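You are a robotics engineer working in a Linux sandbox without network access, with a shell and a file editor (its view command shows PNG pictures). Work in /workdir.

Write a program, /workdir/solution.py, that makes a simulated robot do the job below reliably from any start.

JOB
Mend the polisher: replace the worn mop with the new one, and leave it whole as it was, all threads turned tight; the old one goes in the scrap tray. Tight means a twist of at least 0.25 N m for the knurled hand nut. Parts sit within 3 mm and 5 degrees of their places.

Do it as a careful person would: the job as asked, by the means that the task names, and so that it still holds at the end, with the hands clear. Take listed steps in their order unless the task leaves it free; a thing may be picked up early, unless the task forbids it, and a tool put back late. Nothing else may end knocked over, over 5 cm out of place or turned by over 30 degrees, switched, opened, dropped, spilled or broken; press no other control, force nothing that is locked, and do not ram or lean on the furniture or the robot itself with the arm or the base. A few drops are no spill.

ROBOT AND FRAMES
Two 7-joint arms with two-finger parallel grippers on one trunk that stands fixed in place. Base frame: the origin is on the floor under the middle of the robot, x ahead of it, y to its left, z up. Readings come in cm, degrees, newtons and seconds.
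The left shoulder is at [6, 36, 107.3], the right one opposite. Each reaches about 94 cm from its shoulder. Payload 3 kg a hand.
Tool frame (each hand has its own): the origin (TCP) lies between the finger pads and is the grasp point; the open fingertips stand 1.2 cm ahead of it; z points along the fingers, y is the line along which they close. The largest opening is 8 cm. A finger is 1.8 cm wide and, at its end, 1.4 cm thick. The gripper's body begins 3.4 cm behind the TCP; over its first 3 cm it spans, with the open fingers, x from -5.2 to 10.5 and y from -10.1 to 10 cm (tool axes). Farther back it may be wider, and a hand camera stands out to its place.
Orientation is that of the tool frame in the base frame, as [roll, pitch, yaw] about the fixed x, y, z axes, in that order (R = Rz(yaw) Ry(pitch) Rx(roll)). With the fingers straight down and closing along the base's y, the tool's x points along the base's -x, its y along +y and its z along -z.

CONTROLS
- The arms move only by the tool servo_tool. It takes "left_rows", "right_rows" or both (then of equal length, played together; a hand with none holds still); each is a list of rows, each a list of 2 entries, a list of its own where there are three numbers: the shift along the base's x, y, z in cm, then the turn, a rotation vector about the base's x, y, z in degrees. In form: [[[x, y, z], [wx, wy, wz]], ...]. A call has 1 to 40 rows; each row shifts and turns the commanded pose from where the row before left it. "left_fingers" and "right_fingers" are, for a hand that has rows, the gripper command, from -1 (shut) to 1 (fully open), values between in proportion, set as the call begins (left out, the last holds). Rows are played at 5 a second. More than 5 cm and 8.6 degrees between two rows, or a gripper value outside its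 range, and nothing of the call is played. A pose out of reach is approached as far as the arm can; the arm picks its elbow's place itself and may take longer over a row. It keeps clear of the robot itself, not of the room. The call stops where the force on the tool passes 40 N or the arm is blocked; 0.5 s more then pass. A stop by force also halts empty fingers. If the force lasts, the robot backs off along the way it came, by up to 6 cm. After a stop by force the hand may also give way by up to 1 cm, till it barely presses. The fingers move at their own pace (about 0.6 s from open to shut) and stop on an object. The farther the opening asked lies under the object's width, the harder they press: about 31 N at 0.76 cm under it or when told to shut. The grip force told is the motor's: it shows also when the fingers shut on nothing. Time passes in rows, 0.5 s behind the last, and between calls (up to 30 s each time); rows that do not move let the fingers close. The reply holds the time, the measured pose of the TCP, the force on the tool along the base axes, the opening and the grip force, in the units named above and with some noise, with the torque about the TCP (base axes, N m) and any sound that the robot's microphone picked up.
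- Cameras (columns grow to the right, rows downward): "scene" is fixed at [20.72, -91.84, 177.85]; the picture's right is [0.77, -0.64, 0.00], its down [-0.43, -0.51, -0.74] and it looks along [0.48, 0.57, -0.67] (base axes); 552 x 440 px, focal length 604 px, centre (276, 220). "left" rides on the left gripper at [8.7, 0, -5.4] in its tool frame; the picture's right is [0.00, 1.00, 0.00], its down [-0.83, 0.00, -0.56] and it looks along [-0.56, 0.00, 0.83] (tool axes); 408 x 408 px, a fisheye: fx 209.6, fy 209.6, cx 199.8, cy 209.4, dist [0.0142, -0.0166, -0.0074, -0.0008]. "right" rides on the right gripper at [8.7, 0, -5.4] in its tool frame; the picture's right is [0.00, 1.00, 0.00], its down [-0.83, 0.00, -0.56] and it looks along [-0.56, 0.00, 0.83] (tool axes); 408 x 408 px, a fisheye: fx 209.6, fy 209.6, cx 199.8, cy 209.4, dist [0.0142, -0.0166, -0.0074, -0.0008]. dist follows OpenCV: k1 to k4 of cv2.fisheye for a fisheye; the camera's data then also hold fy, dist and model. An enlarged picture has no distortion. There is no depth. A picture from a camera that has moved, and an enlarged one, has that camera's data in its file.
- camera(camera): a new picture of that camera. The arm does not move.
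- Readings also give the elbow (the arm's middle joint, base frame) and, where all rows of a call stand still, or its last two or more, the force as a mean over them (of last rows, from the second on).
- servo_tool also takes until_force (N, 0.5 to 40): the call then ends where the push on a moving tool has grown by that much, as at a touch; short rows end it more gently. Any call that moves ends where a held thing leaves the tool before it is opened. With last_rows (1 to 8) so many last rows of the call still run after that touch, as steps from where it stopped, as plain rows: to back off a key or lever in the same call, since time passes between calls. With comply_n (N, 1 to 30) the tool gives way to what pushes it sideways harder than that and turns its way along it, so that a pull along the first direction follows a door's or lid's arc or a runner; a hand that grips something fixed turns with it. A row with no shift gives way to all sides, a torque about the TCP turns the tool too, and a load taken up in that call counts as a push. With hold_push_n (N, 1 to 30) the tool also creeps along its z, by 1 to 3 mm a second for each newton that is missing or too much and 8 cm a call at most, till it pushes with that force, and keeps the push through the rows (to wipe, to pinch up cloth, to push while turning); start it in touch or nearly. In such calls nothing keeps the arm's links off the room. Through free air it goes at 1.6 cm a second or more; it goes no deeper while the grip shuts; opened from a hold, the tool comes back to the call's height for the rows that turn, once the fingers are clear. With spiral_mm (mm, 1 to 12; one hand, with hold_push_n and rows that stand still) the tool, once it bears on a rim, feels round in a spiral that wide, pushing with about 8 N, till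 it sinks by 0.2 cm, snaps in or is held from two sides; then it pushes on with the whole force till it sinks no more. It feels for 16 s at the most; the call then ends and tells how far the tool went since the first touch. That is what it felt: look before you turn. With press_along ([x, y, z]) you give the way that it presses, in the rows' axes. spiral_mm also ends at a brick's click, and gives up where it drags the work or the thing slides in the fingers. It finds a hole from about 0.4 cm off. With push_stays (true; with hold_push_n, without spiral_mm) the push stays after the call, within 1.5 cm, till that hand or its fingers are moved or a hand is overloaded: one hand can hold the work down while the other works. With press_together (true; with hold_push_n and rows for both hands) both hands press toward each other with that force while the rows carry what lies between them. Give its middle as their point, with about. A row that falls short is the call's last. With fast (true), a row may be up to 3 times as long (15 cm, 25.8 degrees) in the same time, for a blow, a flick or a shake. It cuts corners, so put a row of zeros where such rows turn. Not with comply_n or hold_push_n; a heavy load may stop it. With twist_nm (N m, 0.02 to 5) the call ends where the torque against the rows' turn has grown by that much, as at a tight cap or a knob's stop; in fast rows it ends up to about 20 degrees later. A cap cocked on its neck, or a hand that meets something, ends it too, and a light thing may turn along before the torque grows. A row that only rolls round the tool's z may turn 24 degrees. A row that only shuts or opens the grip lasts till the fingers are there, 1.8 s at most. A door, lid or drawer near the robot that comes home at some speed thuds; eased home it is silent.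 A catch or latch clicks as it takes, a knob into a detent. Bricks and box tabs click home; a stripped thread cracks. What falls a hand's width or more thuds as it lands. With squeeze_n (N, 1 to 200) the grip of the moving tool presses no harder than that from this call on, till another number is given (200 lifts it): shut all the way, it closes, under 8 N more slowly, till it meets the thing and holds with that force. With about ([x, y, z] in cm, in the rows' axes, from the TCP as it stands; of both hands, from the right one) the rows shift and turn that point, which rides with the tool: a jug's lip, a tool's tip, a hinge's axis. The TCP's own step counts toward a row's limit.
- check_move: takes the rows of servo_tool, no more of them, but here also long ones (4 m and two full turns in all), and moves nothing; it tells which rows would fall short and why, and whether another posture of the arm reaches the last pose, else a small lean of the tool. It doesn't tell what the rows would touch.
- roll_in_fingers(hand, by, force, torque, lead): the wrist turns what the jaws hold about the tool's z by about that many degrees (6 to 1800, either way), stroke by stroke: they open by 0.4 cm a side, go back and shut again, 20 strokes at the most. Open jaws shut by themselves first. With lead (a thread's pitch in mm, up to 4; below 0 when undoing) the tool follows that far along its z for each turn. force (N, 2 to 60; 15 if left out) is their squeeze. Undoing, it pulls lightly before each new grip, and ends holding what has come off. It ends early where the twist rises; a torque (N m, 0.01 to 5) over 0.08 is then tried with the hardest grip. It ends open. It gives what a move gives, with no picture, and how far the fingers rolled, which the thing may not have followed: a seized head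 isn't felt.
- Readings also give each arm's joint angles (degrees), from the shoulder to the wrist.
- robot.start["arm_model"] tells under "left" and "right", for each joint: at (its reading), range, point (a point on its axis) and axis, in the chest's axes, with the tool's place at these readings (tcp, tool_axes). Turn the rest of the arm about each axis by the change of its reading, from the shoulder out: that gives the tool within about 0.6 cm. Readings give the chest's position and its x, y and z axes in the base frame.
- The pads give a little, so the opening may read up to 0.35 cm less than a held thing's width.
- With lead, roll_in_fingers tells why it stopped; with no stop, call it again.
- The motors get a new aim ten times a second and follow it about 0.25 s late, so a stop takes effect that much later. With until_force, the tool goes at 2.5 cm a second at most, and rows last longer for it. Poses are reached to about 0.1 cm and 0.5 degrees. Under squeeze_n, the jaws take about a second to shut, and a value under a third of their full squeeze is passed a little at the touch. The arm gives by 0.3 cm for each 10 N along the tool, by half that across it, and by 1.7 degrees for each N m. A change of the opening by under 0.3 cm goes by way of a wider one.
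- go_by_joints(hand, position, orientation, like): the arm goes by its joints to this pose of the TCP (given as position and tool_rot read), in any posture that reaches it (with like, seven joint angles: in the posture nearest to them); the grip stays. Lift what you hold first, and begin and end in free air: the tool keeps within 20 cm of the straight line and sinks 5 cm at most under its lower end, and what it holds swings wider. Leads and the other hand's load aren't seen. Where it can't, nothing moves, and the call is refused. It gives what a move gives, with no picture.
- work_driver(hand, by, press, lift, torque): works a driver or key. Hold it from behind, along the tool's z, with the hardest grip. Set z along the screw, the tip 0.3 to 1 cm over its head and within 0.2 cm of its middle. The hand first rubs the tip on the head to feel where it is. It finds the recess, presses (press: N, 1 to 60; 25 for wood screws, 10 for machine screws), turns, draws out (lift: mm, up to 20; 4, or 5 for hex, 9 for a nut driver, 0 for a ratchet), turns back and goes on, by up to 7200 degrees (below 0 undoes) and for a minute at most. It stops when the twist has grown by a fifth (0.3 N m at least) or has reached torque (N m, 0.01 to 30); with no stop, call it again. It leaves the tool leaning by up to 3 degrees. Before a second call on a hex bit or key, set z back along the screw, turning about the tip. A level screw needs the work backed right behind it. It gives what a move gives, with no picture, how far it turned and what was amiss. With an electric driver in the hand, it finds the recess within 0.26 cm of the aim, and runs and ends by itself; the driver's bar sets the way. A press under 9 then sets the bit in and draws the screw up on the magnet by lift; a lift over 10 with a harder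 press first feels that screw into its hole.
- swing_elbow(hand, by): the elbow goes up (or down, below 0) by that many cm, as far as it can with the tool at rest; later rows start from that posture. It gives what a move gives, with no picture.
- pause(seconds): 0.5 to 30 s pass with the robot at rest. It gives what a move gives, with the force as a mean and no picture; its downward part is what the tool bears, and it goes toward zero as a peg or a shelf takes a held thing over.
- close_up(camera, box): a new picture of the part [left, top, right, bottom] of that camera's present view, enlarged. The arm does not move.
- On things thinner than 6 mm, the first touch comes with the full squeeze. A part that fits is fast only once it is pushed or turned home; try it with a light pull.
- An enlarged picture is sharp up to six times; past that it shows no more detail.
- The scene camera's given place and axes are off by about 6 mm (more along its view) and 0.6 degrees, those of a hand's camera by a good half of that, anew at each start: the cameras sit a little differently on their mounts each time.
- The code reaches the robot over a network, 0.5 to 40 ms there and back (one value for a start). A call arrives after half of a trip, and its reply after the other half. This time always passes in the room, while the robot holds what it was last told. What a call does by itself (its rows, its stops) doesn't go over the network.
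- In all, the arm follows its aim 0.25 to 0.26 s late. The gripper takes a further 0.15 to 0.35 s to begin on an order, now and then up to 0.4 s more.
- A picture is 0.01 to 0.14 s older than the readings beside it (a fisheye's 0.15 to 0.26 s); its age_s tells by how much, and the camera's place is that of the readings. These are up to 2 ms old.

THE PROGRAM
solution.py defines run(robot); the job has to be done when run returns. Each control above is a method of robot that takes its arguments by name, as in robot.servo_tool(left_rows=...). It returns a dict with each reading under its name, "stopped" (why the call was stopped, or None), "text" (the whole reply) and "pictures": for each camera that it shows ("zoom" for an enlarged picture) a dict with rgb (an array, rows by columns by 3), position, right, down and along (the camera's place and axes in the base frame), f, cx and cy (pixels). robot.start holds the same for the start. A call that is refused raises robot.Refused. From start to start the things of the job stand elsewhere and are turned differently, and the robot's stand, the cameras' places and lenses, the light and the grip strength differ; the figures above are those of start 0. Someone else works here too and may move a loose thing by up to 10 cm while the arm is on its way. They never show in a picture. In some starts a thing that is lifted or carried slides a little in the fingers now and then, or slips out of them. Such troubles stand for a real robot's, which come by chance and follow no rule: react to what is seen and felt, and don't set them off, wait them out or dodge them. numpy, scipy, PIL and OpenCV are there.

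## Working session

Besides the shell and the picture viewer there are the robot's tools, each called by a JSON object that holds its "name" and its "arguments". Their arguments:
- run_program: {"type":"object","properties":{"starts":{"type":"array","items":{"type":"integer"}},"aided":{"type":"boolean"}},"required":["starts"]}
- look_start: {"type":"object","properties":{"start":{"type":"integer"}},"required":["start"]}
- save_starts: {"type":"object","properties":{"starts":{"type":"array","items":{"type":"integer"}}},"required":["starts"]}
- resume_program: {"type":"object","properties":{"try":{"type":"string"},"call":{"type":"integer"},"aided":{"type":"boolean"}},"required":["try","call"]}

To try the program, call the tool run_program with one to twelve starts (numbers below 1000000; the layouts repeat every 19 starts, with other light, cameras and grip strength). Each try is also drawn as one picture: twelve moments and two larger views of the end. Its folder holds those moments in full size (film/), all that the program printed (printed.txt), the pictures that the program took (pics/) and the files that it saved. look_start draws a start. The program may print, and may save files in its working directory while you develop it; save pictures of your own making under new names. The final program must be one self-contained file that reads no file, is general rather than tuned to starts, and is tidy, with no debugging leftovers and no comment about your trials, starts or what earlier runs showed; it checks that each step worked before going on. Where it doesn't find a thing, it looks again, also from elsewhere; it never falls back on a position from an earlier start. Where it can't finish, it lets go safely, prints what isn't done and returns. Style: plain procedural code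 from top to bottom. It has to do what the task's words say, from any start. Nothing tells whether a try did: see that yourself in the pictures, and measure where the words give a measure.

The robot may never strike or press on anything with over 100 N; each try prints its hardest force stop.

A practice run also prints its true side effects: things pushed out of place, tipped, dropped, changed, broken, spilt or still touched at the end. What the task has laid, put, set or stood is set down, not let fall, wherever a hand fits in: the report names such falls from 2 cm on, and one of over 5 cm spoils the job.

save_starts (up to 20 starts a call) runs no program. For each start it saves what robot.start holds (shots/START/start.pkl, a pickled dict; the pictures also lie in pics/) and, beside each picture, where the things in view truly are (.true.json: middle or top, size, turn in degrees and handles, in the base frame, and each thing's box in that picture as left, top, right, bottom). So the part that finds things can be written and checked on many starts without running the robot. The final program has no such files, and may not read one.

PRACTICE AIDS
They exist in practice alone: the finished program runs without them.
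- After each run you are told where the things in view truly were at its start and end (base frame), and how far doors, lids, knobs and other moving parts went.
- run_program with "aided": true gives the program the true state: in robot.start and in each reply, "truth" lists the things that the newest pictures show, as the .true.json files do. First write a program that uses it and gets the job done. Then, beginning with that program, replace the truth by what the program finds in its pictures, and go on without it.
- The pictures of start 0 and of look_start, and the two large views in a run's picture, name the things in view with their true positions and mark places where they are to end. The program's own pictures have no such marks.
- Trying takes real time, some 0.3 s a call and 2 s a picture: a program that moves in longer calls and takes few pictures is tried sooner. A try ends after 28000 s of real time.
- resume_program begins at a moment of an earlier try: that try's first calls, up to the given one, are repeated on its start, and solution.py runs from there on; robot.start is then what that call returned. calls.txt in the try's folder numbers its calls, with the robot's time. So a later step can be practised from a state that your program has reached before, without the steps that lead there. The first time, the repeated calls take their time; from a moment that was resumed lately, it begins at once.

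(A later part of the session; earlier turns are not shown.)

```bash
cd /workdir && cat src/d_job.py
```

```text
# ---------------------------------------------------------------- choosing grips and places

def obstacles():
    """Upright cylinders (x, y, radius, top, grace) around all that is known to stand on the table.
    Grace lets the fingers feel their way among low things whose shape is only roughly known."""
    base, table = state['base'], state['base'][2]
    return np.array([(*point[:2], 0.3, table + 30, 0) for point in state['tall']]
                    + [(*base[:2], 9, table + 4, 0.4), (*state['tray'][:2], 10, table + TRAY_RIM, 0.4),
                       (*base[:2], 3.5, table + 6, 0), (*base[:2], 2, table + SPINDLE_TIP, 0)]
                    + [(*place[:2], PARTS[name]['radius'], place[2] + PARTS[name]['height'], 0)
                       for name, place in state['places'].items()])


def grip_point(name, place, turn):
    """Where the TCP is when the hand, so turned, holds a part that stands at the place."""
    fingers = turn.apply(UP)
    lowest_corner = 1.2 * abs(fingers[2]) + 0.9 * np.linalg.norm(fingers[:2])
    return place + (PARTS[name]['grip'] + lowest_corner) * UP - 0.55 * fingers * [1, 1, 0]


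def clearance(name, place, turn):
    """The gap, up to 2 cm, between the hand at a part and the things that stand elsewhere."""
    things = obstacles()
    things = things[apart(things, place) > 1.5]
    things[(apart(things, place) < things[:, 2]) & (things[:, 3] < place[2] + 2), 4] = 0.4  # it lies on these
    inside = PARTS[name]['width'] / 2 + FINGER_ROOM
    fingertips = [(x, side * y, 1.2) for x in (-0.9, 0.9) for y in (inside, inside + 1.4) for side in (-1, 1)]
    points = (grip_point(name, place, turn) + turn.apply(np.r_[HAND_OUTLINE, fingertips]))[:, None]
    gaps = np.hypot((apart(points, things) - things[:, 2]).clip(0), (points[..., 2] - things[:, 3]).clip(0))
    return min((gaps + things[:, 4]).min(), 2.0)


def can_reach(robot, hand, name, place, turn, spare=1.0):
    """Whether the hand, so turned, reaches a part at the place with some length to spare."""
    out = np.r_[place[:2] - SHOULDER[hand], 0]
    return in_reach(robot, hand, grip_point(name, place, turn) + spare * out / np.linalg.norm(out), turn)


def choose_turn(robot, hand, name, place, turns=None, least_gap=0.3):
    """The clearest of the turns (or of the usual ones for the part) that is in reach, or None."""
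    bearing = direction(place[:2] - SHOULDER[hand])
    if turns is None and hand == 'left':
        turns = [tool_turn(180 + bearing + side, -20) for side in (0, 20, -20, 40)]
    elif turns is None and PARTS[name]['lean']:
        turns = [tool_turn(bearing + side, PARTS[name]['lean']) for side in (60, 50, 70, 40, 80, 30, 20)]
    elif turns is None:
        turns = [tool_turn(heading) for heading in (180, 210, 150, 240, 120, 270)]
    gaps = [clearance(name, place, turn) for turn in turns]
    for index in np.argsort(np.negative(gaps), kind='stable'):
        if gaps[index] >= least_gap and can_reach(robot, hand, name, place, turns[index]):
            trace('turn', name, place, turns[index].as_euler('xyz', degrees=True), gaps[index])
            return turns[index]
    return None


def free_place(robot, name, aside):
    """The bare spot nearest to a wished one that leaves the right hand room for every part; and its turn."""
    radius = PARTS[name]['radius']
    spots = state['bare'][state['bare'][:, 3] > max(radius + 2.5, 6.5), :3]
    for other, place in state['places'].items():
        if other != name:
            spots = spots[apart(spots, place) > radius + PARTS[other]['radius'] + 6]
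    for place in spots[np.argsort(apart(spots, state['base'][:2] + aside))][:80]:
        turn = choose_turn(robot, 'right', name, place, least_gap=1.5)
        if turn is not None:
            return place, turn
    raise RuntimeError(f'there is no room for the {name}')


# ---------------------------------------------------------------- finding things

def look_from(robot, hand, xy, height):
    move(robot, hand, np.array([*xy, height]), tool_turn(180))
    play(robot, hand, [STILL])
    return look(robot, hand)


def survey(robot):
    """Find the polisher, the tray, the new mop and the bare table; calibrate the right camera."""
    views, left_views = [], []
    stations = [(50, 50, 16), (80, 55, 21), (110, 0, 15), (180, 0, 20), (270, 0, 14), (355, 0, 17), (265, 0, 19)]
    for ahead, height in ((66, 108), (74, 112), (58, 114)):
        left_views.append(look_from(robot, 'left', (ahead - 4, 34), height + 2))
        views += [look_from(robot, 'right', (ahead, side), height) for side in (-50, -28, -4)]
        base = spot_polisher(views)
        if base is not None:
            cotton = calibrate(robot, 'right', 'cotton mop', base + PARTS['cotton mop']['seat'] * UP, 2.0, stations)
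            if cotton is not None:
                break
    else:
        raise RuntimeError('the polisher was not found')
    state['base'] = cotton - PARTS['cotton mop']['seat'] * UP
    state['places'] = {name: seat(name) for name in OLD_STACK}
    views = [remounted(view, state['mount error']['right']) for view in views]
    state['tray'] = spot_tray(left_views[-1])
    if state['tray'] is None:
        find_tray(robot)
    park(robot, 'left')
    place, score = max((spot(view, 'new mop', state['base'], 45) for view in views), key=lambda found: found[1])
    state['places']['new mop'] = place
    if score < 0.3:
        search(robot, 'new mop')
    map_table(views + left_views)


def find_tray(robot):
    for xy in ((70, 28), (62, 36), (72, 16), (76, 40)):
        hover(robot, 'left', xy)
        tray = spot_tray(look_from(robot, 'left', xy, state['base'][2] + 30))
        trace('tray', tray)
        if tray is not None:
            state['tray'] = tray
            return
    raise RuntimeError('the scrap tray was not found')


def nearer_hand(point):
    return 'left' if point[1] > 8 else 'right'


def examine(robot, name, guess):
    """The middle and the axis of a part whose middle is near the guess, or None if it is not there."""
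    part, hand = PARTS[name], nearer_hand(guess)
    if 'hull' not in part:
        hover(robot, hand, guess[:2] + (2, 0))
        place = measure(robot, hand, name, guess - part['height'] / 2 * UP, 1.5, 1.5 * (part['radius'] > 3), 0.22)
        return None if place is None else (place + part['height'] / 2 * UP, UP)
    views = []
    for aside in ((-10, 0), (-2, -13), (12, -9), (12, 9), (-2, 13)):
        hover(robot, hand, guess[:2] + aside)
        views.append(look_closely(robot, hand, guess, part['radius'] + 2.5))
    return fit_hull(views, name, guess)


def search(robot, name):
    """Look for a part that is not where it was thought to be: close by first, then all over the table.
    Notes its place, and gives its middle and its axis."""
    part, near = PARTS[name], state['places'][name][:2]
    stations = [near + (-4, 7), near + (-4, -7), state['base'][:2] + (-12, 0), (76, -10), (76, -35), (74, -60),
                (58, -62), (58, -35), (58, -10), (62, 14), (74, 20), (72, 36)]
    for _ in range(2):
        views, examined = [], []
        for xy in stations:
            hover(robot, nearer_hand(xy), xy)
            views.append(look(robot, nearer_hand(xy)))
            if 'hull' in part:
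                guesses = [point for point in triangulate(views, name)
                           if -1 < height_of(point) < (SPINDLE_TIP + 2 if apart(point, state['base']) < 6 else 5)]
            else:
                place, score = spot(views[-1], name, at_height(xy, 0), 30)
                guesses = [place + part['height'] / 2 * UP for place in [place] * int(score > 0.2) + [seat(name)]]
            for guess in guesses:
                if any(np.linalg.norm(guess - other) < 2.5 for other in examined):
                    continue
                examined.append(guess)
                found = examine(robot, name, guess)
                if found is not None:
                    place = found[0] - part['height'] / 2 * UP
                    state['places'][name] = at_height(place, 0) if height_of(place) < 0.4 else place
                    return found
    raise RuntimeError(f'the {name} was not found')


# ---------------------------------------------------------------- handling parts on the table

def note_held(hand, name, place):
    """Remember a held part, where it is in the tool frame (the fingers centre it) and how wide."""
    here, turn = pose(hand)
    state['held'][hand] = (name, turn.inv().apply(place - here) * [1, 0, 1], opening(hand))


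def held_place(hand):
    here, turn = pose(hand)
    return here + turn.apply(state['held'][hand][1])


def holds(hand):
    return hand in state['held'] and abs(opening(hand) - state['held'][hand][2]) < 0.4


def let_go(robot, hand):
    open_fingers(robot, hand)
    state['held'].pop(hand, None)


def grip(robot, hand, name, place, turn, squarely=True):
    """Come down on a part with parted fingers and shut them. True if the part is held, squarely or at all."""
    position, width = grip_point(name, place, turn), PARTS[name]['width']
    open_fingers(robot, hand, width + 2 * FINGER_ROOM)
    if not (move(robot, hand, position + 2.0 * UP, turn, 1.0, until_force=8)
            and move_exactly(robot, hand, position, turn, 0.4, until_force=6)):
        move(robot, hand, pose(hand)[0] + 0.2 * UP)
    if np.linalg.norm(pose(hand)[0] - position) < 1.3:
        shut_fingers(robot, hand)
        if abs(opening(hand) - width) < 0.3 or (not squarely and 1.0 < opening(hand) < width + 1.2):
            note_held(hand, name, place)
            return True
    let_go(robot, hand)
    move(robot, hand, pose(hand)[0] + 6 * UP)
    return False


def touch_down(robot, hand, depth, limit=3.0):
    """Lower the hand slowly until what it holds touches. True if it does within the depth."""
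    return not play(robot, hand, [row(-0.15 * UP)] * int(depth / 0.15) + [STILL], until_force=limit)


def set_down(robot, hand, place, turn, height=TRAVEL):
    """Carry the held part to a place and set it down. False if it got lost on the way."""
    name, offset, _ = state['held'][hand]
    position = place - turn.apply(offset)
    if holds(hand):
        travel(robot, hand, position + 3 * UP, turn, 2.0, height)
    if holds(hand) and move(robot, hand, position + 0.7 * UP, turn, 0.4, until_force=4):
        touch_down(robot, hand, 2.0)
    arrived = holds(hand)
    trace('set down', name, arrived, held_place(hand) - place)
    state['places'][name] = at_height(held_place(hand), height_of(place))
    let_go(robot, hand)
    move(robot, hand, pose(hand)[0] + 6 * UP)
    return arrived


def rescue_grips(name, axis):
    """Ways to take a part with that axis: heading and lean at the grip, and lean when it is set down.
    Where the two leans differ, the part is tipped most of the way onto its next face and settles there."""
    headings = direction(axis) + np.array([0, 90, 180, 270, 30, 60, 120, 150, 210, 240, 300, 330])
    ways = [(heading, lean, lean) for heading in headings for lean in (0, -20, 25, 45, -30, 50)]
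    if axis[2] < -0.5:
        ways += [(heading, -15, 50) for heading in headings]
    elif axis[2] < 0.5:
        for top in headings[:1] if name == 'end cap' else headings[:3:2]:
            ways += [(top, -15, 50), (top + 180, 45, -20)]
    return ways


def rescue(robot, name, middle, axis, missed):
    """Carry a part that lies badly to a free place, tipping it toward upright if the hand can.
    Missed holds the headings at which a grip has failed. False if no hand gets at it."""
    part = PARTS[name]
    place = middle - (part['height'] / 2 if abs(axis[2]) > 0.5 else part['grip'] + 0.85) * UP
    ways = []
    for heading, lean, end_lean in rescue_grips(name, axis):
        gap = clearance(name, place, tool_turn(heading, lean))
        misses = sum(abs(np.sin(np.radians(heading - other))) < 0.4 for other in missed)
        if gap >= 0.3:
            ways.append((2 * misses - min(gap, 1) - (end_lean != lean), heading, lean, end_lean))
    for hand in ('right', 'left') if nearer_hand(middle) == 'right' else ('left', 'right'):
        park(robot, 'left')
        hover(robot, 'right', state['base'] + [-14, 0, 0])
        goal = free_place(robot, name, part['aside'] if hand == 'right' else (-10, 20))[0]
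        hover(robot, hand, goal)
        for _, heading, lean, end_lean in sorted(ways, key=lambda way: way[0]):
            turn = tool_turn(heading, lean)
            if not can_reach(robot, hand, name, place, turn, 0.2):
                continue
            end_turns = [tool_turn(180 + heading - direction(axis) + side, end_lean)
                         for side in sorted(range(-150, 181, 30), key=abs)]
            end_turn = choose_turn(robot, hand, name, goal, end_turns)
            if end_turn is None:
                continue
            trace('rescue', name, hand, middle, axis, heading, lean, end_lean, goal)
            travel(robot, hand, grip_point(name, place, turn) + 7 * UP, turn)
            if grip(robot, hand, name, place, turn, squarely=False):
                note_held(hand, name, middle)
                travel(robot, hand, at_height(goal, TRAVEL), tool_turn(180), 2.0)
                set_down(robot, hand, goal + 1.6 * UP, end_turn)
            else:
                missed.append(heading)
            return True
    return False


def recover(robot, name, hand='right'):
    """Find a lost part. True once it stands upright, on the spindle or where that hand can take it."""
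    missed = []
    for _ in range(8):
        middle, axis = search(robot, name)
        place = state['places'][name]
        if axis[2] > 0.5 and on_spindle(name):
            place[:2] = state['base'][:2]
            return True
        if axis[2] > 0.5 and height_of(place) < 0.2:
            hover(robot, hand, place)
            if choose_turn(robot, hand, name, place) is not None:
                return True
        if not rescue(robot, name, middle, axis, missed):
            break
    return False


def pick_up(robot, hand, name):
    """Take a part from the table, wherever it is now."""
    for _ in range(6):
        if on_spindle(name):
            take_off(robot, name)
        make_way(robot, hand)
        place = state['places'][name]
        turn = choose_turn(robot, hand, name, place)
        if turn is not None and travel(robot, hand, grip_point(name, place, turn) + 7 * UP, turn):
            seen = measure(robot, hand, name, place, 1.5)
            if seen is not None:
                state['places'][name] = seen
                if grip(robot, hand, name, seen, turn):
                    move(robot, hand, pose(hand)[0] + 1.5 * UP, None, 0.75)
                    if holds(hand):
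                        return
                    let_go(robot, hand)
        if not recover(robot, name, hand):
            break
    raise RuntimeError(f'the {name} could not be picked up')


# ---------------------------------------------------------------- working at the spindle

def check_held(robot):
    """Look at the part in the right hand and allow for any slide. False if it is gone or askew."""
    if not holds('right'):
        return False
    name = state['held']['right'][0]
    part, expected = PARTS[name], held_place('right')
    seen = measure(robot, 'right', name, expected, 0.7 if part['lean'] else 1.5, 1.0 * (part['radius'] > 3))
    if seen is None:
        return False
    if not part['lean']:
        # The camera sees this grip from the side: a part that has sunk seems to have come nearer.
        sight = seen + part['height'] / 2 * UP - present_camera('right')['position']
        sunk = (seen - expected)[:2] @ sight[:2] / (sight[:2] @ sight[:2]) * sight[2]
        seen = expected - sunk * UP * (abs(sunk) > 0.2)
    note_held('right', name, seen)
    trace('held', name, seen - expected)
    return True


def slide(robot, height, stride=1.5, limit=10):
    """Move the held part along the spindle's axis to a height over the table, giving way to side
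    forces. False if it jams or leaves the fingers."""
    stops = 0
    for _ in range(25):
        rest, push = height - height_of(held_place('right')), force('right')
        if abs(rest) < 0.15 or stops > 2 or -np.sign(rest) * push[2] > limit / 2 or not holds('right'):
            break
        if np.linalg.norm(push[:2]) > 2:
            aside = 0.02 * push * [1, 1, 0]
        else:
            aside = 0.4 * (state['base'] - held_place('right')) * [1, 1, 0]
        rest = np.clip(rest, -stride, stride)
        count = int(np.ceil(abs(rest) / 0.25))
        stops += not play(robot, 'right', [row(aside)] + [row(rest / count * UP)] * count + [STILL] * 2,
                          until_force=limit)
    return abs(height - height_of(held_place('right'))) < 0.15 and holds('right')


def centre_over_tip(robot):
    """Bring the held part just over the spindle's tip, on its axis."""
    for _ in range(6):
        error = at_height(state['base'], SPINDLE_TIP + 0.3) - held_place('right')
        if np.linalg.norm(error[:2]) < 0.08 and abs(error[2]) < 0.15:
            break
        play(robot, 'right', [row(error * [0.7, 0.7, 1] / 4)] * 4 + [STILL] * 2, until_force=5)


def thread_on(robot, height):
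    """Lower the held part over the spindle to a height; feel for the bore if it catches."""
    for attempt in range(4):
        if not check_held(robot):
            break
        centre_over_tip(robot)
        if slide(robot, SPINDLE_TIP - 0.5, 0.4, 6) and slide(robot, height):
            return True
        if holds('right') and attempt > 0:
            play(robot, 'right', [STILL] * 2, hold_push_n=8, spiral_mm=6, press_along=[0, 0, -1])
            trace('spiral', state['reading']['text'][-400:])
            if height_of(held_place('right')) < height + 0.15 and holds('right'):
                return True
        if not slide(robot, SPINDLE_TIP + 1.0, limit=20):
            break
    return False


def straighten_at_nut(robot, wrist, position):
    open_fingers(robot, 'right')
    unwind_wrist(robot, 'right', wrist)
    move_exactly(robot, 'right', position, tool_turn(180))


def roll_nut(robot, wrist, way, until, **options):
    """Roll the nut along its thread (way: 1 down, -1 up) until it is stopped for that reason."""
    lowest = grip_point('hand nut', seat('hand nut'), tool_turn(180))
    for _ in range(9):
        straighten_at_nut(robot, wrist, np.r_[lowest[:2], max(pose('right')[0][2], lowest[2])])
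        state['reading'] = robot.roll_in_fingers(hand='right', by=way * 540, force=22, lead=way * PITCH_MM, **options)
        if until in (state['reading']['stopped'] or ''):
            return True
    return False


def unscrew_nut(robot):
    """Unscrew the gripped nut and lift it clear of the spindle. True if it is held there."""
    wrist = state['reading']['right_joint angles'][6]
    if not roll_nut(robot, wrist, -1, 'come off'):
        raise RuntimeError('the hand nut does not come off')
    shut_fingers(robot, 'right')
    lifted = slide(robot, SPINDLE_TIP + 1.5, 3.0, 14)
    if not lifted:
        open_fingers(robot, 'right')
    unwind_wrist(robot, 'right', wrist)
    return lifted


def nut_is_tight(robot):
    """Turn the shut fingers on slowly; true once the nut holds against the twist. The knurls chatter,
    so each twist is a mean of many readings."""
    for _ in range(18):
        play(robot, 'right', [row(turn=-1.0 * UP)] * 2)
        twists = []
        while len(twists) < 4 or (len(twists) < 12 and np.mean(twists) > NUT_TWIST / 2):
            play(robot, 'right', [STILL])
            twists.append(state['reading']['right_ft_torque'][2])
        trace('twist', len(twists), np.mean(twists))
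        if np.mean(twists) > NUT_TWIST and len(twists) == 12:
            return True
    return False


def tighten_nut(robot):
    """Run the nut down from the top of the thread and turn it tight. True if it is, and on its seat."""
    wrist = state['reading']['right_joint angles'][6]
    seated = grip_point('hand nut', seat('hand nut'), tool_turn(180))
    let_go(robot, 'right')
    if not roll_nut(robot, wrist, 1, 'twist', torque=0.4) or pose('right')[0][2] > seated[2] + 0.6:
        straighten_at_nut(robot, wrist, np.r_[seated[:2], pose('right')[0][2]])
        return False
    trace('nut', pose('right')[0] - seated)
    for _ in range(3):
        # The pads creep over the knurls in a slow turn; a brisk one takes the nut along.
        for _ in range(2):
            straighten_at_nut(robot, wrist, seated)
            shut_fingers(robot, 'right')
            play(robot, 'right', [row(turn=-15 * UP)] * 4)
        straighten_at_nut(robot, wrist, seated)
        shut_fingers(robot, 'right')
        if nut_is_tight(robot):
            return True
    return False


def resists_pull(robot):
    """Draw the right hand up, little by little. True if a light pull builds up before the hand rises."""
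    start = pose('right')[0][2]
    for _ in range(50):
        play(robot, 'right', [row(0.06 * UP), STILL, STILL])
        if pose('right')[0][2] > start + 0.2 or not holds('right'):
            break
        if force('right')[2] < -2:
            return True
    return False


def snap_cap(robot):
    """Press the held cap home and try it. A pull can ease it out of its catch, so a press comes last."""
    for push in (20, 20, 26, 26):
        touch_down(robot, 'right', 1.8, push)
        if resists_pull(robot):
            touch_down(robot, 'right', 1.4, push)
            trace('cap', height_of(held_place('right')) - PARTS['end cap']['seat'])
            return holds('right') and height_of(held_place('right')) < PARTS['end cap']['seat'] + 0.5
    return False


def clear_spindle(robot):
    """Open the right hand where it is and lift it clear."""
    let_go(robot, 'right')
    move(robot, 'right', at_height(pose('right')[0], TRAVEL), None, 1.0, until_force=10)


def spindle_turn(robot, name):
    turn = choose_turn(robot, 'right', name, seat(name))
    if turn is None:
        raise RuntimeError(f'the hand cannot get at the seat of the {name}')
    return turn


# ---------------------------------------------------------------- the job

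def take_off(robot, name):
    """Take the uppermost part off the spindle. True if it then stands ready on the table."""
    for _ in range(4):
        make_way(robot, 'right')
        place, turn = state['places'][name], spindle_turn(robot, name)
        travel(robot, 'right', at_height(grip_point(name, place, turn), TRAVEL), turn)
        goal, goal_turn = free_place(robot, name, PARTS[name]['aside'])
        if not grip(robot, 'right', name, place, turn):
            lifted = False
        elif name == 'hand nut':
            lifted = unscrew_nut(robot)
        else:
            lifted = slide(robot, SPINDLE_TIP + 1.5, 3.0, 25 if name == 'end cap' else 14)
        if lifted:
            check_held(robot)
            if set_down(robot, 'right', goal, goal_turn):
                seen = measure(robot, 'right', name, state['places'][name], 1.0)
                if seen is not None:
                    state['places'][name] = seen
                    return True
        else:
            if holds('right'):
                slide(robot, height_of(place) + 0.3)
            clear_spindle(robot)
        standing = recover(robot, name)
        if not on_spindle(name):
            return standing
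    raise RuntimeError(f'the {name} does not come off the spindle')


def scrap_worn_mop(robot):
    """The left hand, which reaches the tray, takes the worn mop from the table and lays it in."""
    name = 'worn mop'
    if apart(state['places'][name], state['base']) > 18:
        hover(robot, 'left', state['places'][name])
        stations = [(180, 0, 18), (250, 0, 12), (180, 0, 10), (100, 0, 17), (20, 0, 12), (105, 0, 10)]
        calibrate(robot, 'left', name, state['places'][name], 0.05, stations)
    find_tray(robot)
    for _ in range(4):
        turn = choose_turn(robot, 'left', name, state['tray'])
        if turn is None:
            raise RuntimeError('the scrap tray is out of reach')
        pick_up(robot, 'left', name)
        set_down(robot, 'left', state['tray'], turn, 11)
        seen = measure(robot, 'left', name, state['tray'], 1.5, 1.5)
        find_tray(robot)
        trace('in tray', seen, state['tray'])
        if seen is not None and apart(seen, state['tray']) < 2 and seen[2] < state['tray'][2] + 0.6:
            return
        recover(robot, name, 'left')
    raise RuntimeError('the worn mop does not lie in the tray')


def put_on(robot, name):
    """Fetch a part from the table, put it on the spindle and make it fast there."""
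    rest = THREAD_TOP if name == 'hand nut' else PARTS[name]['seat']
    for _ in range(5):
        pick_up(robot, 'right', name)
        turn = spindle_turn(robot, name)
        above = at_height(state['base'], SPINDLE_TIP + 1.5) - turn.apply(state['held']['right'][1])
        travel(robot, 'right', above, turn, 2.0)
        seated = thread_on(robot, rest + (0.7 if name == 'end cap' else 0.35))
        if seated and name == 'end cap':
            seated = snap_cap(robot)
        elif seated:
            seated = touch_down(robot, 'right', 1.5, 6) and holds('right')
            trace('seated', name, held_place('right') - at_height(state['base'], rest))
            seated = seated and (name != 'hand nut' or tighten_nut(robot))
        if not seated and holds('right') and slide(robot, SPINDLE_TIP + 1.5, 3.0, 20):
            set_down(robot, 'right', *free_place(robot, name, PARTS[name]['aside']))
        else:
            state['places'][name] = seat(name) if seated else at_height(pose('right')[0], 0)
            clear_spindle(robot)
        seen = seated and measure(robot, 'right', name, seat(name), 0.5) is not None
        if (seen or recover(robot, name)) and seated and on_spindle(name):
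            return
    raise RuntimeError(f'the {name} does not go on the spindle')


def clear_hands(robot):
    """Lower whatever a hand still holds until it rests on something, let go, and draw both hands back."""
    for hand in ('right', 'left'):
        if holds(hand):
            touch_down(robot, hand, height_of(held_place(hand)) + 1)
        let_go(robot, hand)
        if 'base' in state:
            park(robot, hand)


def run(robot):
    state.clear()
    state.update({'reading': robot.start, 'camera': {}, 'table colour': {}, 'mount error': {}, 'held': {}})
    for hand in ('left', 'right'):
        here, turn = pose(hand)
        lens = robot.start['pictures'][hand]
        state['camera'][hand] = (lens, turn.inv().apply(lens['position'] - here), turn.inv().apply(axes_of(lens)))
        state['mount error'][hand] = np.zeros(6)
    undone = ([f'take off the {name}' for name in OLD_STACK] + ['lay the worn mop in the tray']
              + [f'put on the {name}' for name in NEW_STACK])
    try:
        survey(robot)
        strays = []
        for name in OLD_STACK:
            if not take_off(robot, name):
                strays.append(name)
            undone.pop(0)
        for name in strays:  # the bare spindle leaves more room for a hand
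            recover(robot, name)
        scrap_worn_mop(robot)
        undone.pop(0)
        for name in NEW_STACK:
            put_on(robot, name)
            undone.pop(0)
        print('The polisher is mended.')
    except (RuntimeError, robot.Refused) as trouble:
        print(f'Stopped: {trouble}. Not done: {", ".join(undone)}.')
    clear_hands(robot)
```

```bash
cd /workdir && cat src/z_dev.py dev.sh final.sh lib.py t1.py rv.sh cap.sh
```

```text
# ---- practice logging
import pickle, traceback
np.set_printoptions(precision=2, suppress=True, linewidth=220)
LOG = open('log.txt', 'w', buffering=1)
SLIDE = {}
DROP = {}   # practice harness: chance that a carrying move lets that part fall
def trace(*a):
    print('#', *[round(float(v), 2) if isinstance(v, (float, np.floating)) else v for v in a], file=LOG)
class Spy:
    def __init__(s, robot):
        s.robot, s.start, s.Refused, s.n, s.last, s.hand = robot, robot.start, robot.Refused, 0, {}, 'right'
        s.rng = np.random.default_rng(int(robot.start['pictures']['scene']['rgb'].sum())); s.drops = 0; s.most = 99
    def servo_tool(s, **kw):
        h = 'left' if 'left_rows' in kw else 'right'; rows = kw[h + '_rows']; go = s.__getattr__('servo_tool')
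        if holds(h) and len(rows) > 4 and len(kw) == 1 and 1.2 < np.linalg.norm(rows[0][0]) <= 2.01 and s.drops < s.most and s.rng.random() < DROP.get(state['held'][h][0], 0):
            k = s.rng.integers(1, len(rows) - 2); s.drops += 1
            go(**{h + '_rows': rows[:k]})
            trace('TEST DROP', state['held'][h][0])
            go(**{h + '_rows': rows[k:k + 3], h + '_fingers': 1.0})
            return dict(go(**{h + '_rows': [STILL] * 4, h + '_fingers': -1.0}), stopped='the held thing left the tool')
        if holds(h) and kw.get('until_force') in (6, 10, 14, 25) and apart(pose(h)[0], state['base']) < 2 and len(rows) > 4 and s.drops < s.most and s.rng.random() < SLIDE.get(state['held'][h][0], 0):
            s.drops += 1; k = s.rng.integers(2, len(rows) - 1)
            go(**{h + '_rows': rows[:k]})
            trace('TEST DROP at spindle', state['held'][h][0])
            go(**{h + '_rows': [STILL] * 3, h + '_fingers': 1.0})
            go(**{h + '_rows': [row((state['base'][2] + 24 - pose(h)[0][2]) / 8 * UP)] * 8})
            return dict(go(**{h + '_rows': [STILL] * 4, h + '_fingers': -1.0}), stopped='the held thing left the tool')
        return go(**kw)
    def __getattr__(s, m):
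        def call(**kw):
            r = getattr(s.robot, m)(**kw); s.n += 1
            if m in ('servo_tool', 'roll_in_fingers', 'pause'):
                h = s.hand = 'left' if 'left_rows' in kw or kw.get('hand') == 'left' else 'right'
                heard = [l for l in r['text'].split('\n') if 'heard' in l]
                o = {k.replace(h + '_', ''): (len(v) if 'rows' in k else v) for k, v in kw.items()}
                print(s.n, h[0], r['t'], r[h + '_position'], r[h + '_tool_rot'], 'F', r.get(h + '_mean force', r[h + '_wrist_force']), 'Tz', r[h + '_ft_torque'][2],
                      'w', r[h + '_grip_width'], r[h + '_gripper_force'], 'q7', r[h + '_joint angles'][6], o, (r['stopped'] or '')[:110], *heard, file=LOG)
            elif m == 'check_move':
                if 'every row is in reach' not in r['text']: print(s.n, 'out of reach', file=LOG)
            else: print(s.n, m, kw.get('camera'), file=LOG)
            p, R = None, None
            if s.hand + '_position' in r: p = np.array(r[s.hand + '_position']); R = Rotation.from_euler('xyz', r[s.hand + '_tool_rot'], degrees=True)
            for t in r.get('truth') or []:
                c = np.array(t.get('centre', t.get('top')), float)
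                if t['name'] == 'scrap tray' and 'centre' in t: continue
                if t['name'] == 'clamp flange' and abs(c[2] - 79.4) < 0.15 and abs(c[0] - 78.5) < 0.3: continue
                old = s.last.get(t['name']); tilt = t.get('tilt') or 0
                rel = None if p is None else R.inv().apply(c - p)
                mine = s.hand in state.get('held', {}) and state['held'][s.hand][0] in t['name']
                held = rel is not None and mine and 1 < r[s.hand + '_grip_width'] < 5.6 and r[s.hand + '_gripper_force'] > 3
                if p is None and (mine or old is not None and np.linalg.norm(c - old[0]) < 0.25): continue
                if old is not None:
                    if held and old[2] is not None:
                        if np.linalg.norm(rel - old[2]) > 0.25: print('   !! in hand', t['name'], 'by', R.apply(rel - old[2]), 'tilt', tilt, file=LOG)
                        else: rel = old[2]
                    elif not held and m != 'roll_in_fingers' and (np.linalg.norm(c - old[0]) > 0.25 or abs(tilt - old[1]) > 3): print('   !! moved', t['name'], old[0], '->', c, 'tilt', tilt, 'yaw', t.get('yaw'), file=LOG)
                s.last[t['name']] = (c, tilt, rel if held else None)
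                if 'nut' in t['name']: state['true nut yaw'] = t['yaw']
            return r
        return call
real_run = run
def run(robot):
    try: real_run(Spy(robot))
    except Exception: traceback.print_exc(); traceback.print_exc(file=LOG)
    pickle.dump({k: v for k, v in state.items() if k not in ('reading', 'camera')}, open('state.pkl', 'wb'))
#!/bin/bash
cd /workdir && cat src/a_head.py src/b_move.py src/c_see.py src/d_job.py src/z_dev.py > solution.py && python -m py_compile solution.py
#!/bin/bash
# the tidy program: the sources without their trace lines
cd /workdir && cat src/a_head.py src/b_move.py src/c_see.py src/d_job.py | grep -v -E '^\s*trace\(' > solution.py && python -m py_compile solution.py && ! grep -n trace solution.py
import pickle,json,glob,re,time
from PIL import Image
exec(''.join(open('/workdir/src/'+f).read() for f in ['a_head.py','b_move.py','c_see.py','d_job.py']))
np.set_printoptions(precision=2,suppress=True,linewidth=190)
def trace(*a): pass
def load_state(run):
    state.clear(); state.update(pickle.load(open(run+'/state.pkl','rb')))
def pic_calls(run): return [int(l.split()[0]) for l in open(run+'/log.txt') if re.match(r'\d+ (camera|close_up)',l)]
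def pic_file(run,n):
    fs=sorted(glob.glob(run+'/pics/*.png'),key=lambda f:int(f.split('/')[-1].split('_')[0]))[3:]
    return fs[pic_calls(run).index(n)]
def load_pic(run,n,hand='right'):
    f=pic_file(run,n)
    d=json.load(open(f[:-3]+'json')); d['rgb']=np.array(Image.open(f).convert('RGB'))
    for k in ('position','right','down','along'): d[k]=np.array(d[k])
    return developed(hand,d)
def measures(run):
    n=0; hand='right'
    for l in open(run+'/log.txt'):
        m=re.match(r'(\d+) (\S+)',l)
        if m:
            n=int(m[1])
            if m[2] in 'lr': hand={'l':'left','r':'right'}[m[2]]
        m=re.match(r'# measure (.*?) \[(.*?)\] \[(.*?)\] (\S+) (\S+)',l)
        if m: yield n,hand,m[1],np.array(m[2].split(),float),np.array(m[3].split(),float),float(m[4]),float(m[5])
def hulls(run):
    n=0; pics=[]
    for l in open(run+'/log.txt'):
        m=re.match(r'(\d+) (\S+) (\S+)',l)
        if m and m[2]=='close_up': pics.append((int(m[1]),m[3]))
        m=re.match(r'# hull (.*?) \[(.*?)\] (\S+)',l)
        if m: yield m[1],np.array(m[2].split(),float),float(m[3]),pics[-5:]
exec(open('lib.py').read())
rows=[]
for run,ns in (('runs/029_start137',[115,119,123,127,131]),('runs/029_start141',[155,159,163,167,171])):
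    load_state(run); a=[];b=[]
    for n in ns:
        v=load_pic(run,n); im=v['rgb'].copy(); m=tinted(v,'hand nut')
        cs=cv2.findContours(m,cv2.RETR_EXTERNAL,cv2.CHAIN_APPROX_SIMPLE)[0]
        cv2.drawContours(im,cs,-1,(0,255,255),1)
        a.append(cv2.resize(im,(260,260)))
    rows.append(np.hstack(a))
Image.fromarray(np.vstack(rows)).save('m1.png')
#!/bin/bash
# recovery events
for d in "$@"; do echo "== $d"; grep -E "$PAT"'!! moved|# (TEST|RECOV|DONE|hull|rescue)|left the|blocked|passed|crack' $d/log.txt | sed -E 's/\{[^}]*\}//; s/\[[^]]*\] F/F/; s/ +/ /g; s/\[ /[/g; s/array//g; s/(moved [a-z ]*)\[[^]]*\] ->/\1/; s/(# hull.*) \[[^]]*\]$/\1/; s/ F .*stopped in row [0-9]+ \([a-z]+ hand\)//; s/ yaw.*//; s/; the com.*//' | awk '/!! moved/{k=$3 $4; if(k==pk){held=$0; next}; if(held)print held; held=$0; pk=k; next} {if(held)print held; held=""; pk=""; print} END{if(held)print held}' | cut -c1-130; done
#!/bin/bash
for d in "$@"; do echo "$d: $(tac $d/log.txt | sed '/# held end cap/q' | tac | sed -n "/until_force': 20/,/fingers/p" | python3 -c "
import sys,re
o=[]
for l in sys.stdin:
    m=re.match(r'\d+ r [\d.]+ \[[^]]*, ([\d.]+)\] \[[^]]*\] F \[[^]]*, ([-\d.]+)\]',l)
    if m: o.append(m[1][1:]+':'+str(round(float(m[2])))+('S' if 'stopped' in l else '')+(' <'+l.split('heard:')[1].strip()+'>' if 'heard' in l else ''))
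print(' '.join(o if len(o)<9 else o[:2]+['..']+[x for x in o[2:-5] if '<' in x]+o[-5:]))")"; done
```

```bash
cd /workdir && ./rv.sh runs/029_start13[2367] runs/029_start14[123] | cut -c1-150 | head -120; ls runs/029_start137 runs/029_start137/pics | head -20
```

```text
== runs/029_start132
# TEST DROP end cap
 !! moved end cap  [66.4 -29. 74.9] tilt 0
# hull end cap [66.53 -29.07 75.04 0.15] 0 0.03
# TEST DROP cotton mop
 !! moved cotton mop  [79.2 -28.6 77.5] tilt 25
# rescue cotton mop right [79.4 -29.12 76.75] [0. 0. 1.] 90.0 50 50 [80.6 -61.15 74.04]
 !! moved cotton mop  [74.9 -47.9 75.6] tilt 0
# TEST DROP at spindle hand nut
 !! moved knurled hand nut  [78.5 -19. 91.5] tilt 0
# hull hand nut [78.56 -19.38 92.1 -0.05] 0 0.09
# hull hand nut [78.55 -19.37 92.15 -0.34] 0 0.09
# hull hand nut [79.13 -19.8 92.07 -2.31] 0 1.13
== runs/029_start133
143 r 401.3 [78.38, -19.26, 96.54]: the held thing left the tool
 !! moved cotton mop  [78.5 -18.9 86.8] tilt 0
# TEST DROP cotton mop
 !! moved cotton mop  [81.9 -45.4 76.6] tilt 13
# rescue cotton mop right [81.58 -45.08 77.19] [0. 0. 1.] 90.0 0 0 [80.56 -60.86 74.04]
 !! moved cotton mop  [81.5 -45.3 76.6] tilt 13
204 r 493.4 [81.68, -45.07, 90.95]: the held thing left the tool
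 !! moved cotton mop  [81.8 -46. 75.6] tilt 0
# TEST DROP at spindle worn mop
 !! moved worn mop  [78.5 -19. 81.6] tilt 0
== runs/029_start136
# TEST DROP end cap
 !! moved end cap  [69.3 -30.3 74.9] tilt 180
# hull end cap [69.35 -30.11 74.98 -0.03] 3.14 0.02
# rescue end cap right [69.35 -30.11 74.98] [0. -0. -1.] 178.01 -15 50 [66.61 -32.89 74.02]
 !! moved end cap  [66.3 -33.5 75.1] tilt 90
# hull end cap [66.43 -33.3 75.08 1.06] 1.57 0.02
# rescue end cap right [66.43 -33.3 75.08] [0.49 0.87 0. ] 60.92 -15 50 [66.61 -32.89 74.02]
 !! moved end cap  [66.9 -33.2 74.9] tilt 0
# hull end cap [66.98 -33.05 75.06 0.06] 0 0.03
 !! moved worn mop  [77.1 4.6 75.6] tilt 0
# TEST DROP at spindle hand nut
 !! moved knurled hand nut  [78.5 -19. 91.5] tilt 0
# hull hand nut [78.7 -19.21 92.25 -0.08] 0 0.09
# hull hand nut [76.72 -16.71 93.67 0.18] 1.57 0.75
# hull hand nut [78.74 -19.22 92.23 -0.09] 0 0.09
# hull hand nut [76.7 -16.68 93.67 3.32] 1.57 0.75
== runs/029_start137
# TEST DROP at spindle hand nut
 !! moved knurled hand nut  [78.5 -14. 91.5] tilt 0
# hull hand nut [78.75 -13.61 91.89 -0.24] 0 0.15
# hull hand nut [78.75 -13.63 91.91 -0.22] 0 0.16
== runs/029_start141
# TEST DROP end cap
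 !! moved end cap  [66.3 -32.8 74.9] tilt 0
# hull end cap [66.37 -32.73 75.01 -0.01] 0 0.03
# TEST DROP hand nut
 !! moved knurled hand nut  [62.3 -12.7 76.2] tilt 90
# hull hand nut [62.85 -12.3 74.37 1.57] 1.57 0.2
# hull hand nut [62.87 -12.07 73.99 4.7 ] 1.57 0.2
== runs/029_start142
# TEST DROP at spindle clamp flange
 !! moved clamp flange  [78.5 -19. 89. ] tilt 0
# TEST DROP at spindle hand nut
 !! moved knurled hand nut  [78.5 -19. 91.5] tilt 0
# hull hand nut [78.66 -19.31 92.13 0.03] 0 0.11
# hull hand nut [80.39 -21.12 91.11 2.64] 1.57 0.91
# hull hand nut [78.66 -19.31 92.14 0.02] 0 0.1
== runs/029_start143
# TEST DROP at spindle spacer
 !! moved spacer  [78.4 -19. 84.2] tilt 0
# hull spacer [78.46 -18.75 83.91 0.13] 0 0.03
# TEST DROP at spindle hand nut
 !! moved knurled hand nut  [78.5 -19. 91.5] tilt 0
# hull hand nut [78.47 -19.3 92.08 0.11] 0 0.21
# hull hand nut [78.44 -19.31 92.06 -0.09] 0 0.2
runs/029_start137:
calls.txt
film
film.png
log.txt
pics
printed.txt
solution.py
state.pkl

runs/029_start137/pics:
000_left.json
000_left.png
000_right.json
000_right.png
000_scene.json
000_scene.png
003_left.json
003_left.png
007_right.json
```

View /workdir/m1.png

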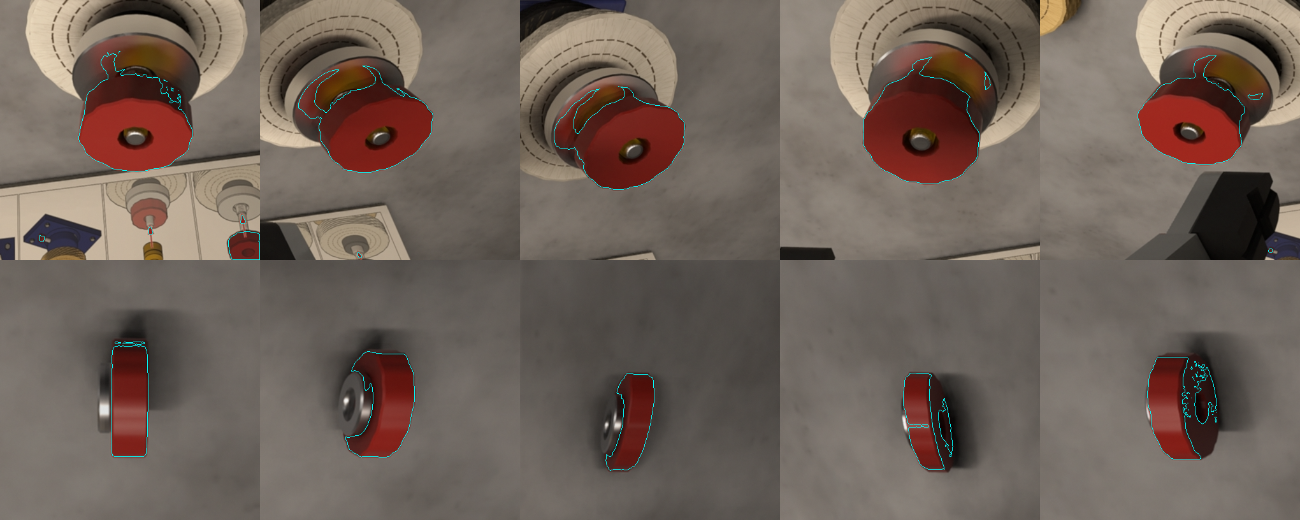

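```bash
cd /workdir && python3 - <<'E'
import glob,re
for d in sorted(glob.glob('runs/0[12]*_start*')):
    try: L=open(d+'/log.txt').read().split('\n')
    except: continue
    for i,l in enumerate(L):
        if 'left the tool' in l and not any('TEST' in x for x in L[max(0,i-4):i+1]):
            m=re.match(r'(\d+) (\w) ([\d.]+) (\[.*?\])',l)
            mv=[x for x in L[i:i+40] if '!! moved' in x]
            mv=re.sub(r'\s+',' ',mv[0])[9:] if mv else ''
            print(d[5:],m[2],m[3],m[4],re.sub(r'\[[^]]*\] ->','',mv)[:70])
E
```

```text
018_start16 r 60.0 [64.59, -27.14, 83.74]  end cap  [ 72.9 -23.8 75.1] tilt 90
018_start16 r 425.5 [82.38, -49.44, 97.17]  spacer  [ 67.2 -58. 75.5] tilt 90
018_start24 r 424.7 [82.3, -50.12, 87.71]  spacer  [ 91.7 -46.3 75.6] tilt 90
018_start24 r 568.2 [79.26, -35.93, 92.92]  new mop  [ 79.9 -35.8 75.6] tilt 0
022_start2 r 169.3 [63.87, -26.65, 85.13]  end cap  [35.6 43. 1.2] tilt 82 yaw 88.0
023_start16 r 957.8 [64.46, -37.33, 89.8]  clamp flange  [ 64.6 -37.3 74.6] tilt 0 yaw -91.0
024_start104 r 506.3 [72.45, 2.43, 81.54]  worn mop  [72.2 3.1 75.6] tilt 0 yaw -84.0
024_start104 l 593.8 [72.31, 3.24, 84.96]  worn mop  [72.2 3.2 75.6] tilt 0 yaw -84.0
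024_start104 l 648.0 [72.07, 3.14, 85.15] 
026_start114 r 775.6 [82.67, -52.84, 81.27]  spacer  [ 82.4 -52.7 75. ] tilt 0 yaw -105.0
026_start114 r 1071.7 [84.53, -49.05, 79.66]  spacer  [ 82.9 -49.1 75. ] tilt 0 yaw -75.0
026_start115 r 400.9 [77.83, -21.52, 98.66] 
026_start117 r 354.1 [78.37, -18.87, 98.55]  clamp flange  [ 78.5 -19. 89. ] tilt 0 yaw -92.0
026_start117 r 716.6 [83.89, -40.95, 98.54]  new mop  [ 83. -39.8 75.6] tilt 0 yaw 40.0
026_start117 r 1314.7 [81.77, -54.84, 98.51]  spacer  [ 81. -59.2 75. ] tilt 0 yaw -154.0
026_start117 r 1970.8 [80.16, -58.65, 87.24]  spacer  [ 83. -58.5 75. ] tilt 0 yaw 15.0
026_start120 l 581.4 [72.52, 3.34, 85.03]  worn mop  [73.4 2.6 75.6] tilt 0 yaw -83.0
026_start122 r 505.8 [84.23, -51.37, 82.59]  spacer  [ 88.9 -48.7 75. ] tilt 180 yaw 2.0
027_start114 r 728.0 [78.35, -38.39, 98.36]  cotton mop  [ 78. -46. 75.6] tilt 0 yaw -113.0
027_start117 r 350.2 [78.34, -18.92, 94.87]  clamp flange  [ 78.5 -19. 89. ] tilt 0 yaw -88.0
027_start117 r 650.5 [83.99, -40.9, 98.38]  new mop  [ 84.4 -40.6 75.6] tilt 0 yaw 41.0
027_start127 r 371.5 [78.33, -19.17, 95.9]  clamp flange  [ 78.5 -19. 89. ] tilt 0 yaw -90.0
029_start133 r 401.3 [78.38, -19.26, 96.54]  cotton mop  [ 78.5 -18.9 86.8] tilt 0 yaw -90.0
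029_start133 r 493.4 [81.68, -45.07, 90.95]  cotton mop  [ 81.8 -46. 75.6] tilt 0 yaw -80.0
029_start139 r 437.7 [64.69, -10.9, 96.66]  knurled hand nut  [ 62.8 -10.4 76.2] tilt 64 yaw -112.0
```

```bash
cd /workdir && ./rv.sh runs/029_start139 runs/029_start140 | cut -c1-150; cat runs/029_start139/printed.txt; for i in 134 135 138; do cat runs/029_start$i/printed.txt; done; ls runs | awk -F_ '{print $1}' | uniq -c | tail -12; df -h /workdir | tail -1
```

```text
== runs/029_start139
# TEST DROP at spindle end cap
 !! moved end cap  [78.6 -18.5 92.8] tilt 37
# hull end cap [78.44 -18.28 93.06 2.95] 1.57 0.07
# rescue end cap right [78.44 -18.28 93.06] [-0.98 0.19 0. ] 168.83 -15 50 [68.66 -34.91 74.03]
 !! moved end cap  [100.7 -38.9 74.9] tilt 0
# TEST DROP end cap
# hull end cap [100.9 -38.78 75.09 -0.02] 0 0.01
 !! moved knurled hand nut  [63.7 -10.7 75.2] tilt 3
230 r 437.7 [64.69, -10.9, 96.66]: the held thing left the tool
 !! moved knurled hand nut  [65.2 -11.2 74.9] tilt 0
# hull hand nut [65.32 -11.01 74.31 0.14] 0 0.06
# TEST DROP spacer
 !! moved spacer  [75.8 -41.5 75. ] tilt 0
# hull spacer [76.03 -41.37 74.75 -0.13] 0 0.02
# hull end cap [100.91 -38.78 75.06 -0.01] 0 0.01
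 !! moved worn mop  [63.5 5. 75.6] tilt 0
# hull end cap [100.91 -38.79 75.03 -0.01] 0 0.01
== runs/029_start140
# TEST DROP end cap
 !! moved end cap  [66.8 -36.3 75.1] tilt 90
# hull end cap [66.78 -36.28 75.16 1.28] 1.57 0.02
# rescue end cap right [66.78 -36.28 75.16] [0.29 0.96 0. ] 73.42 -15 50 [68.47 -30.12 74.02]
# TEST DROP end cap
 !! moved end cap  [30.6 49.5 0.9] tilt 0
Stopped: the end cap could not be picked up. Not done: put on the end cap.
The polisher is mended.
The polisher is mended.
The polisher is mended.
     12 018
      4 019
      3 020
      3 021
      6 022
     12 023
     12 024
      1 025
     12 026
     12 027
      1 028
     12 029
/dev/vda        252G  3.1G   79G   4% /
```

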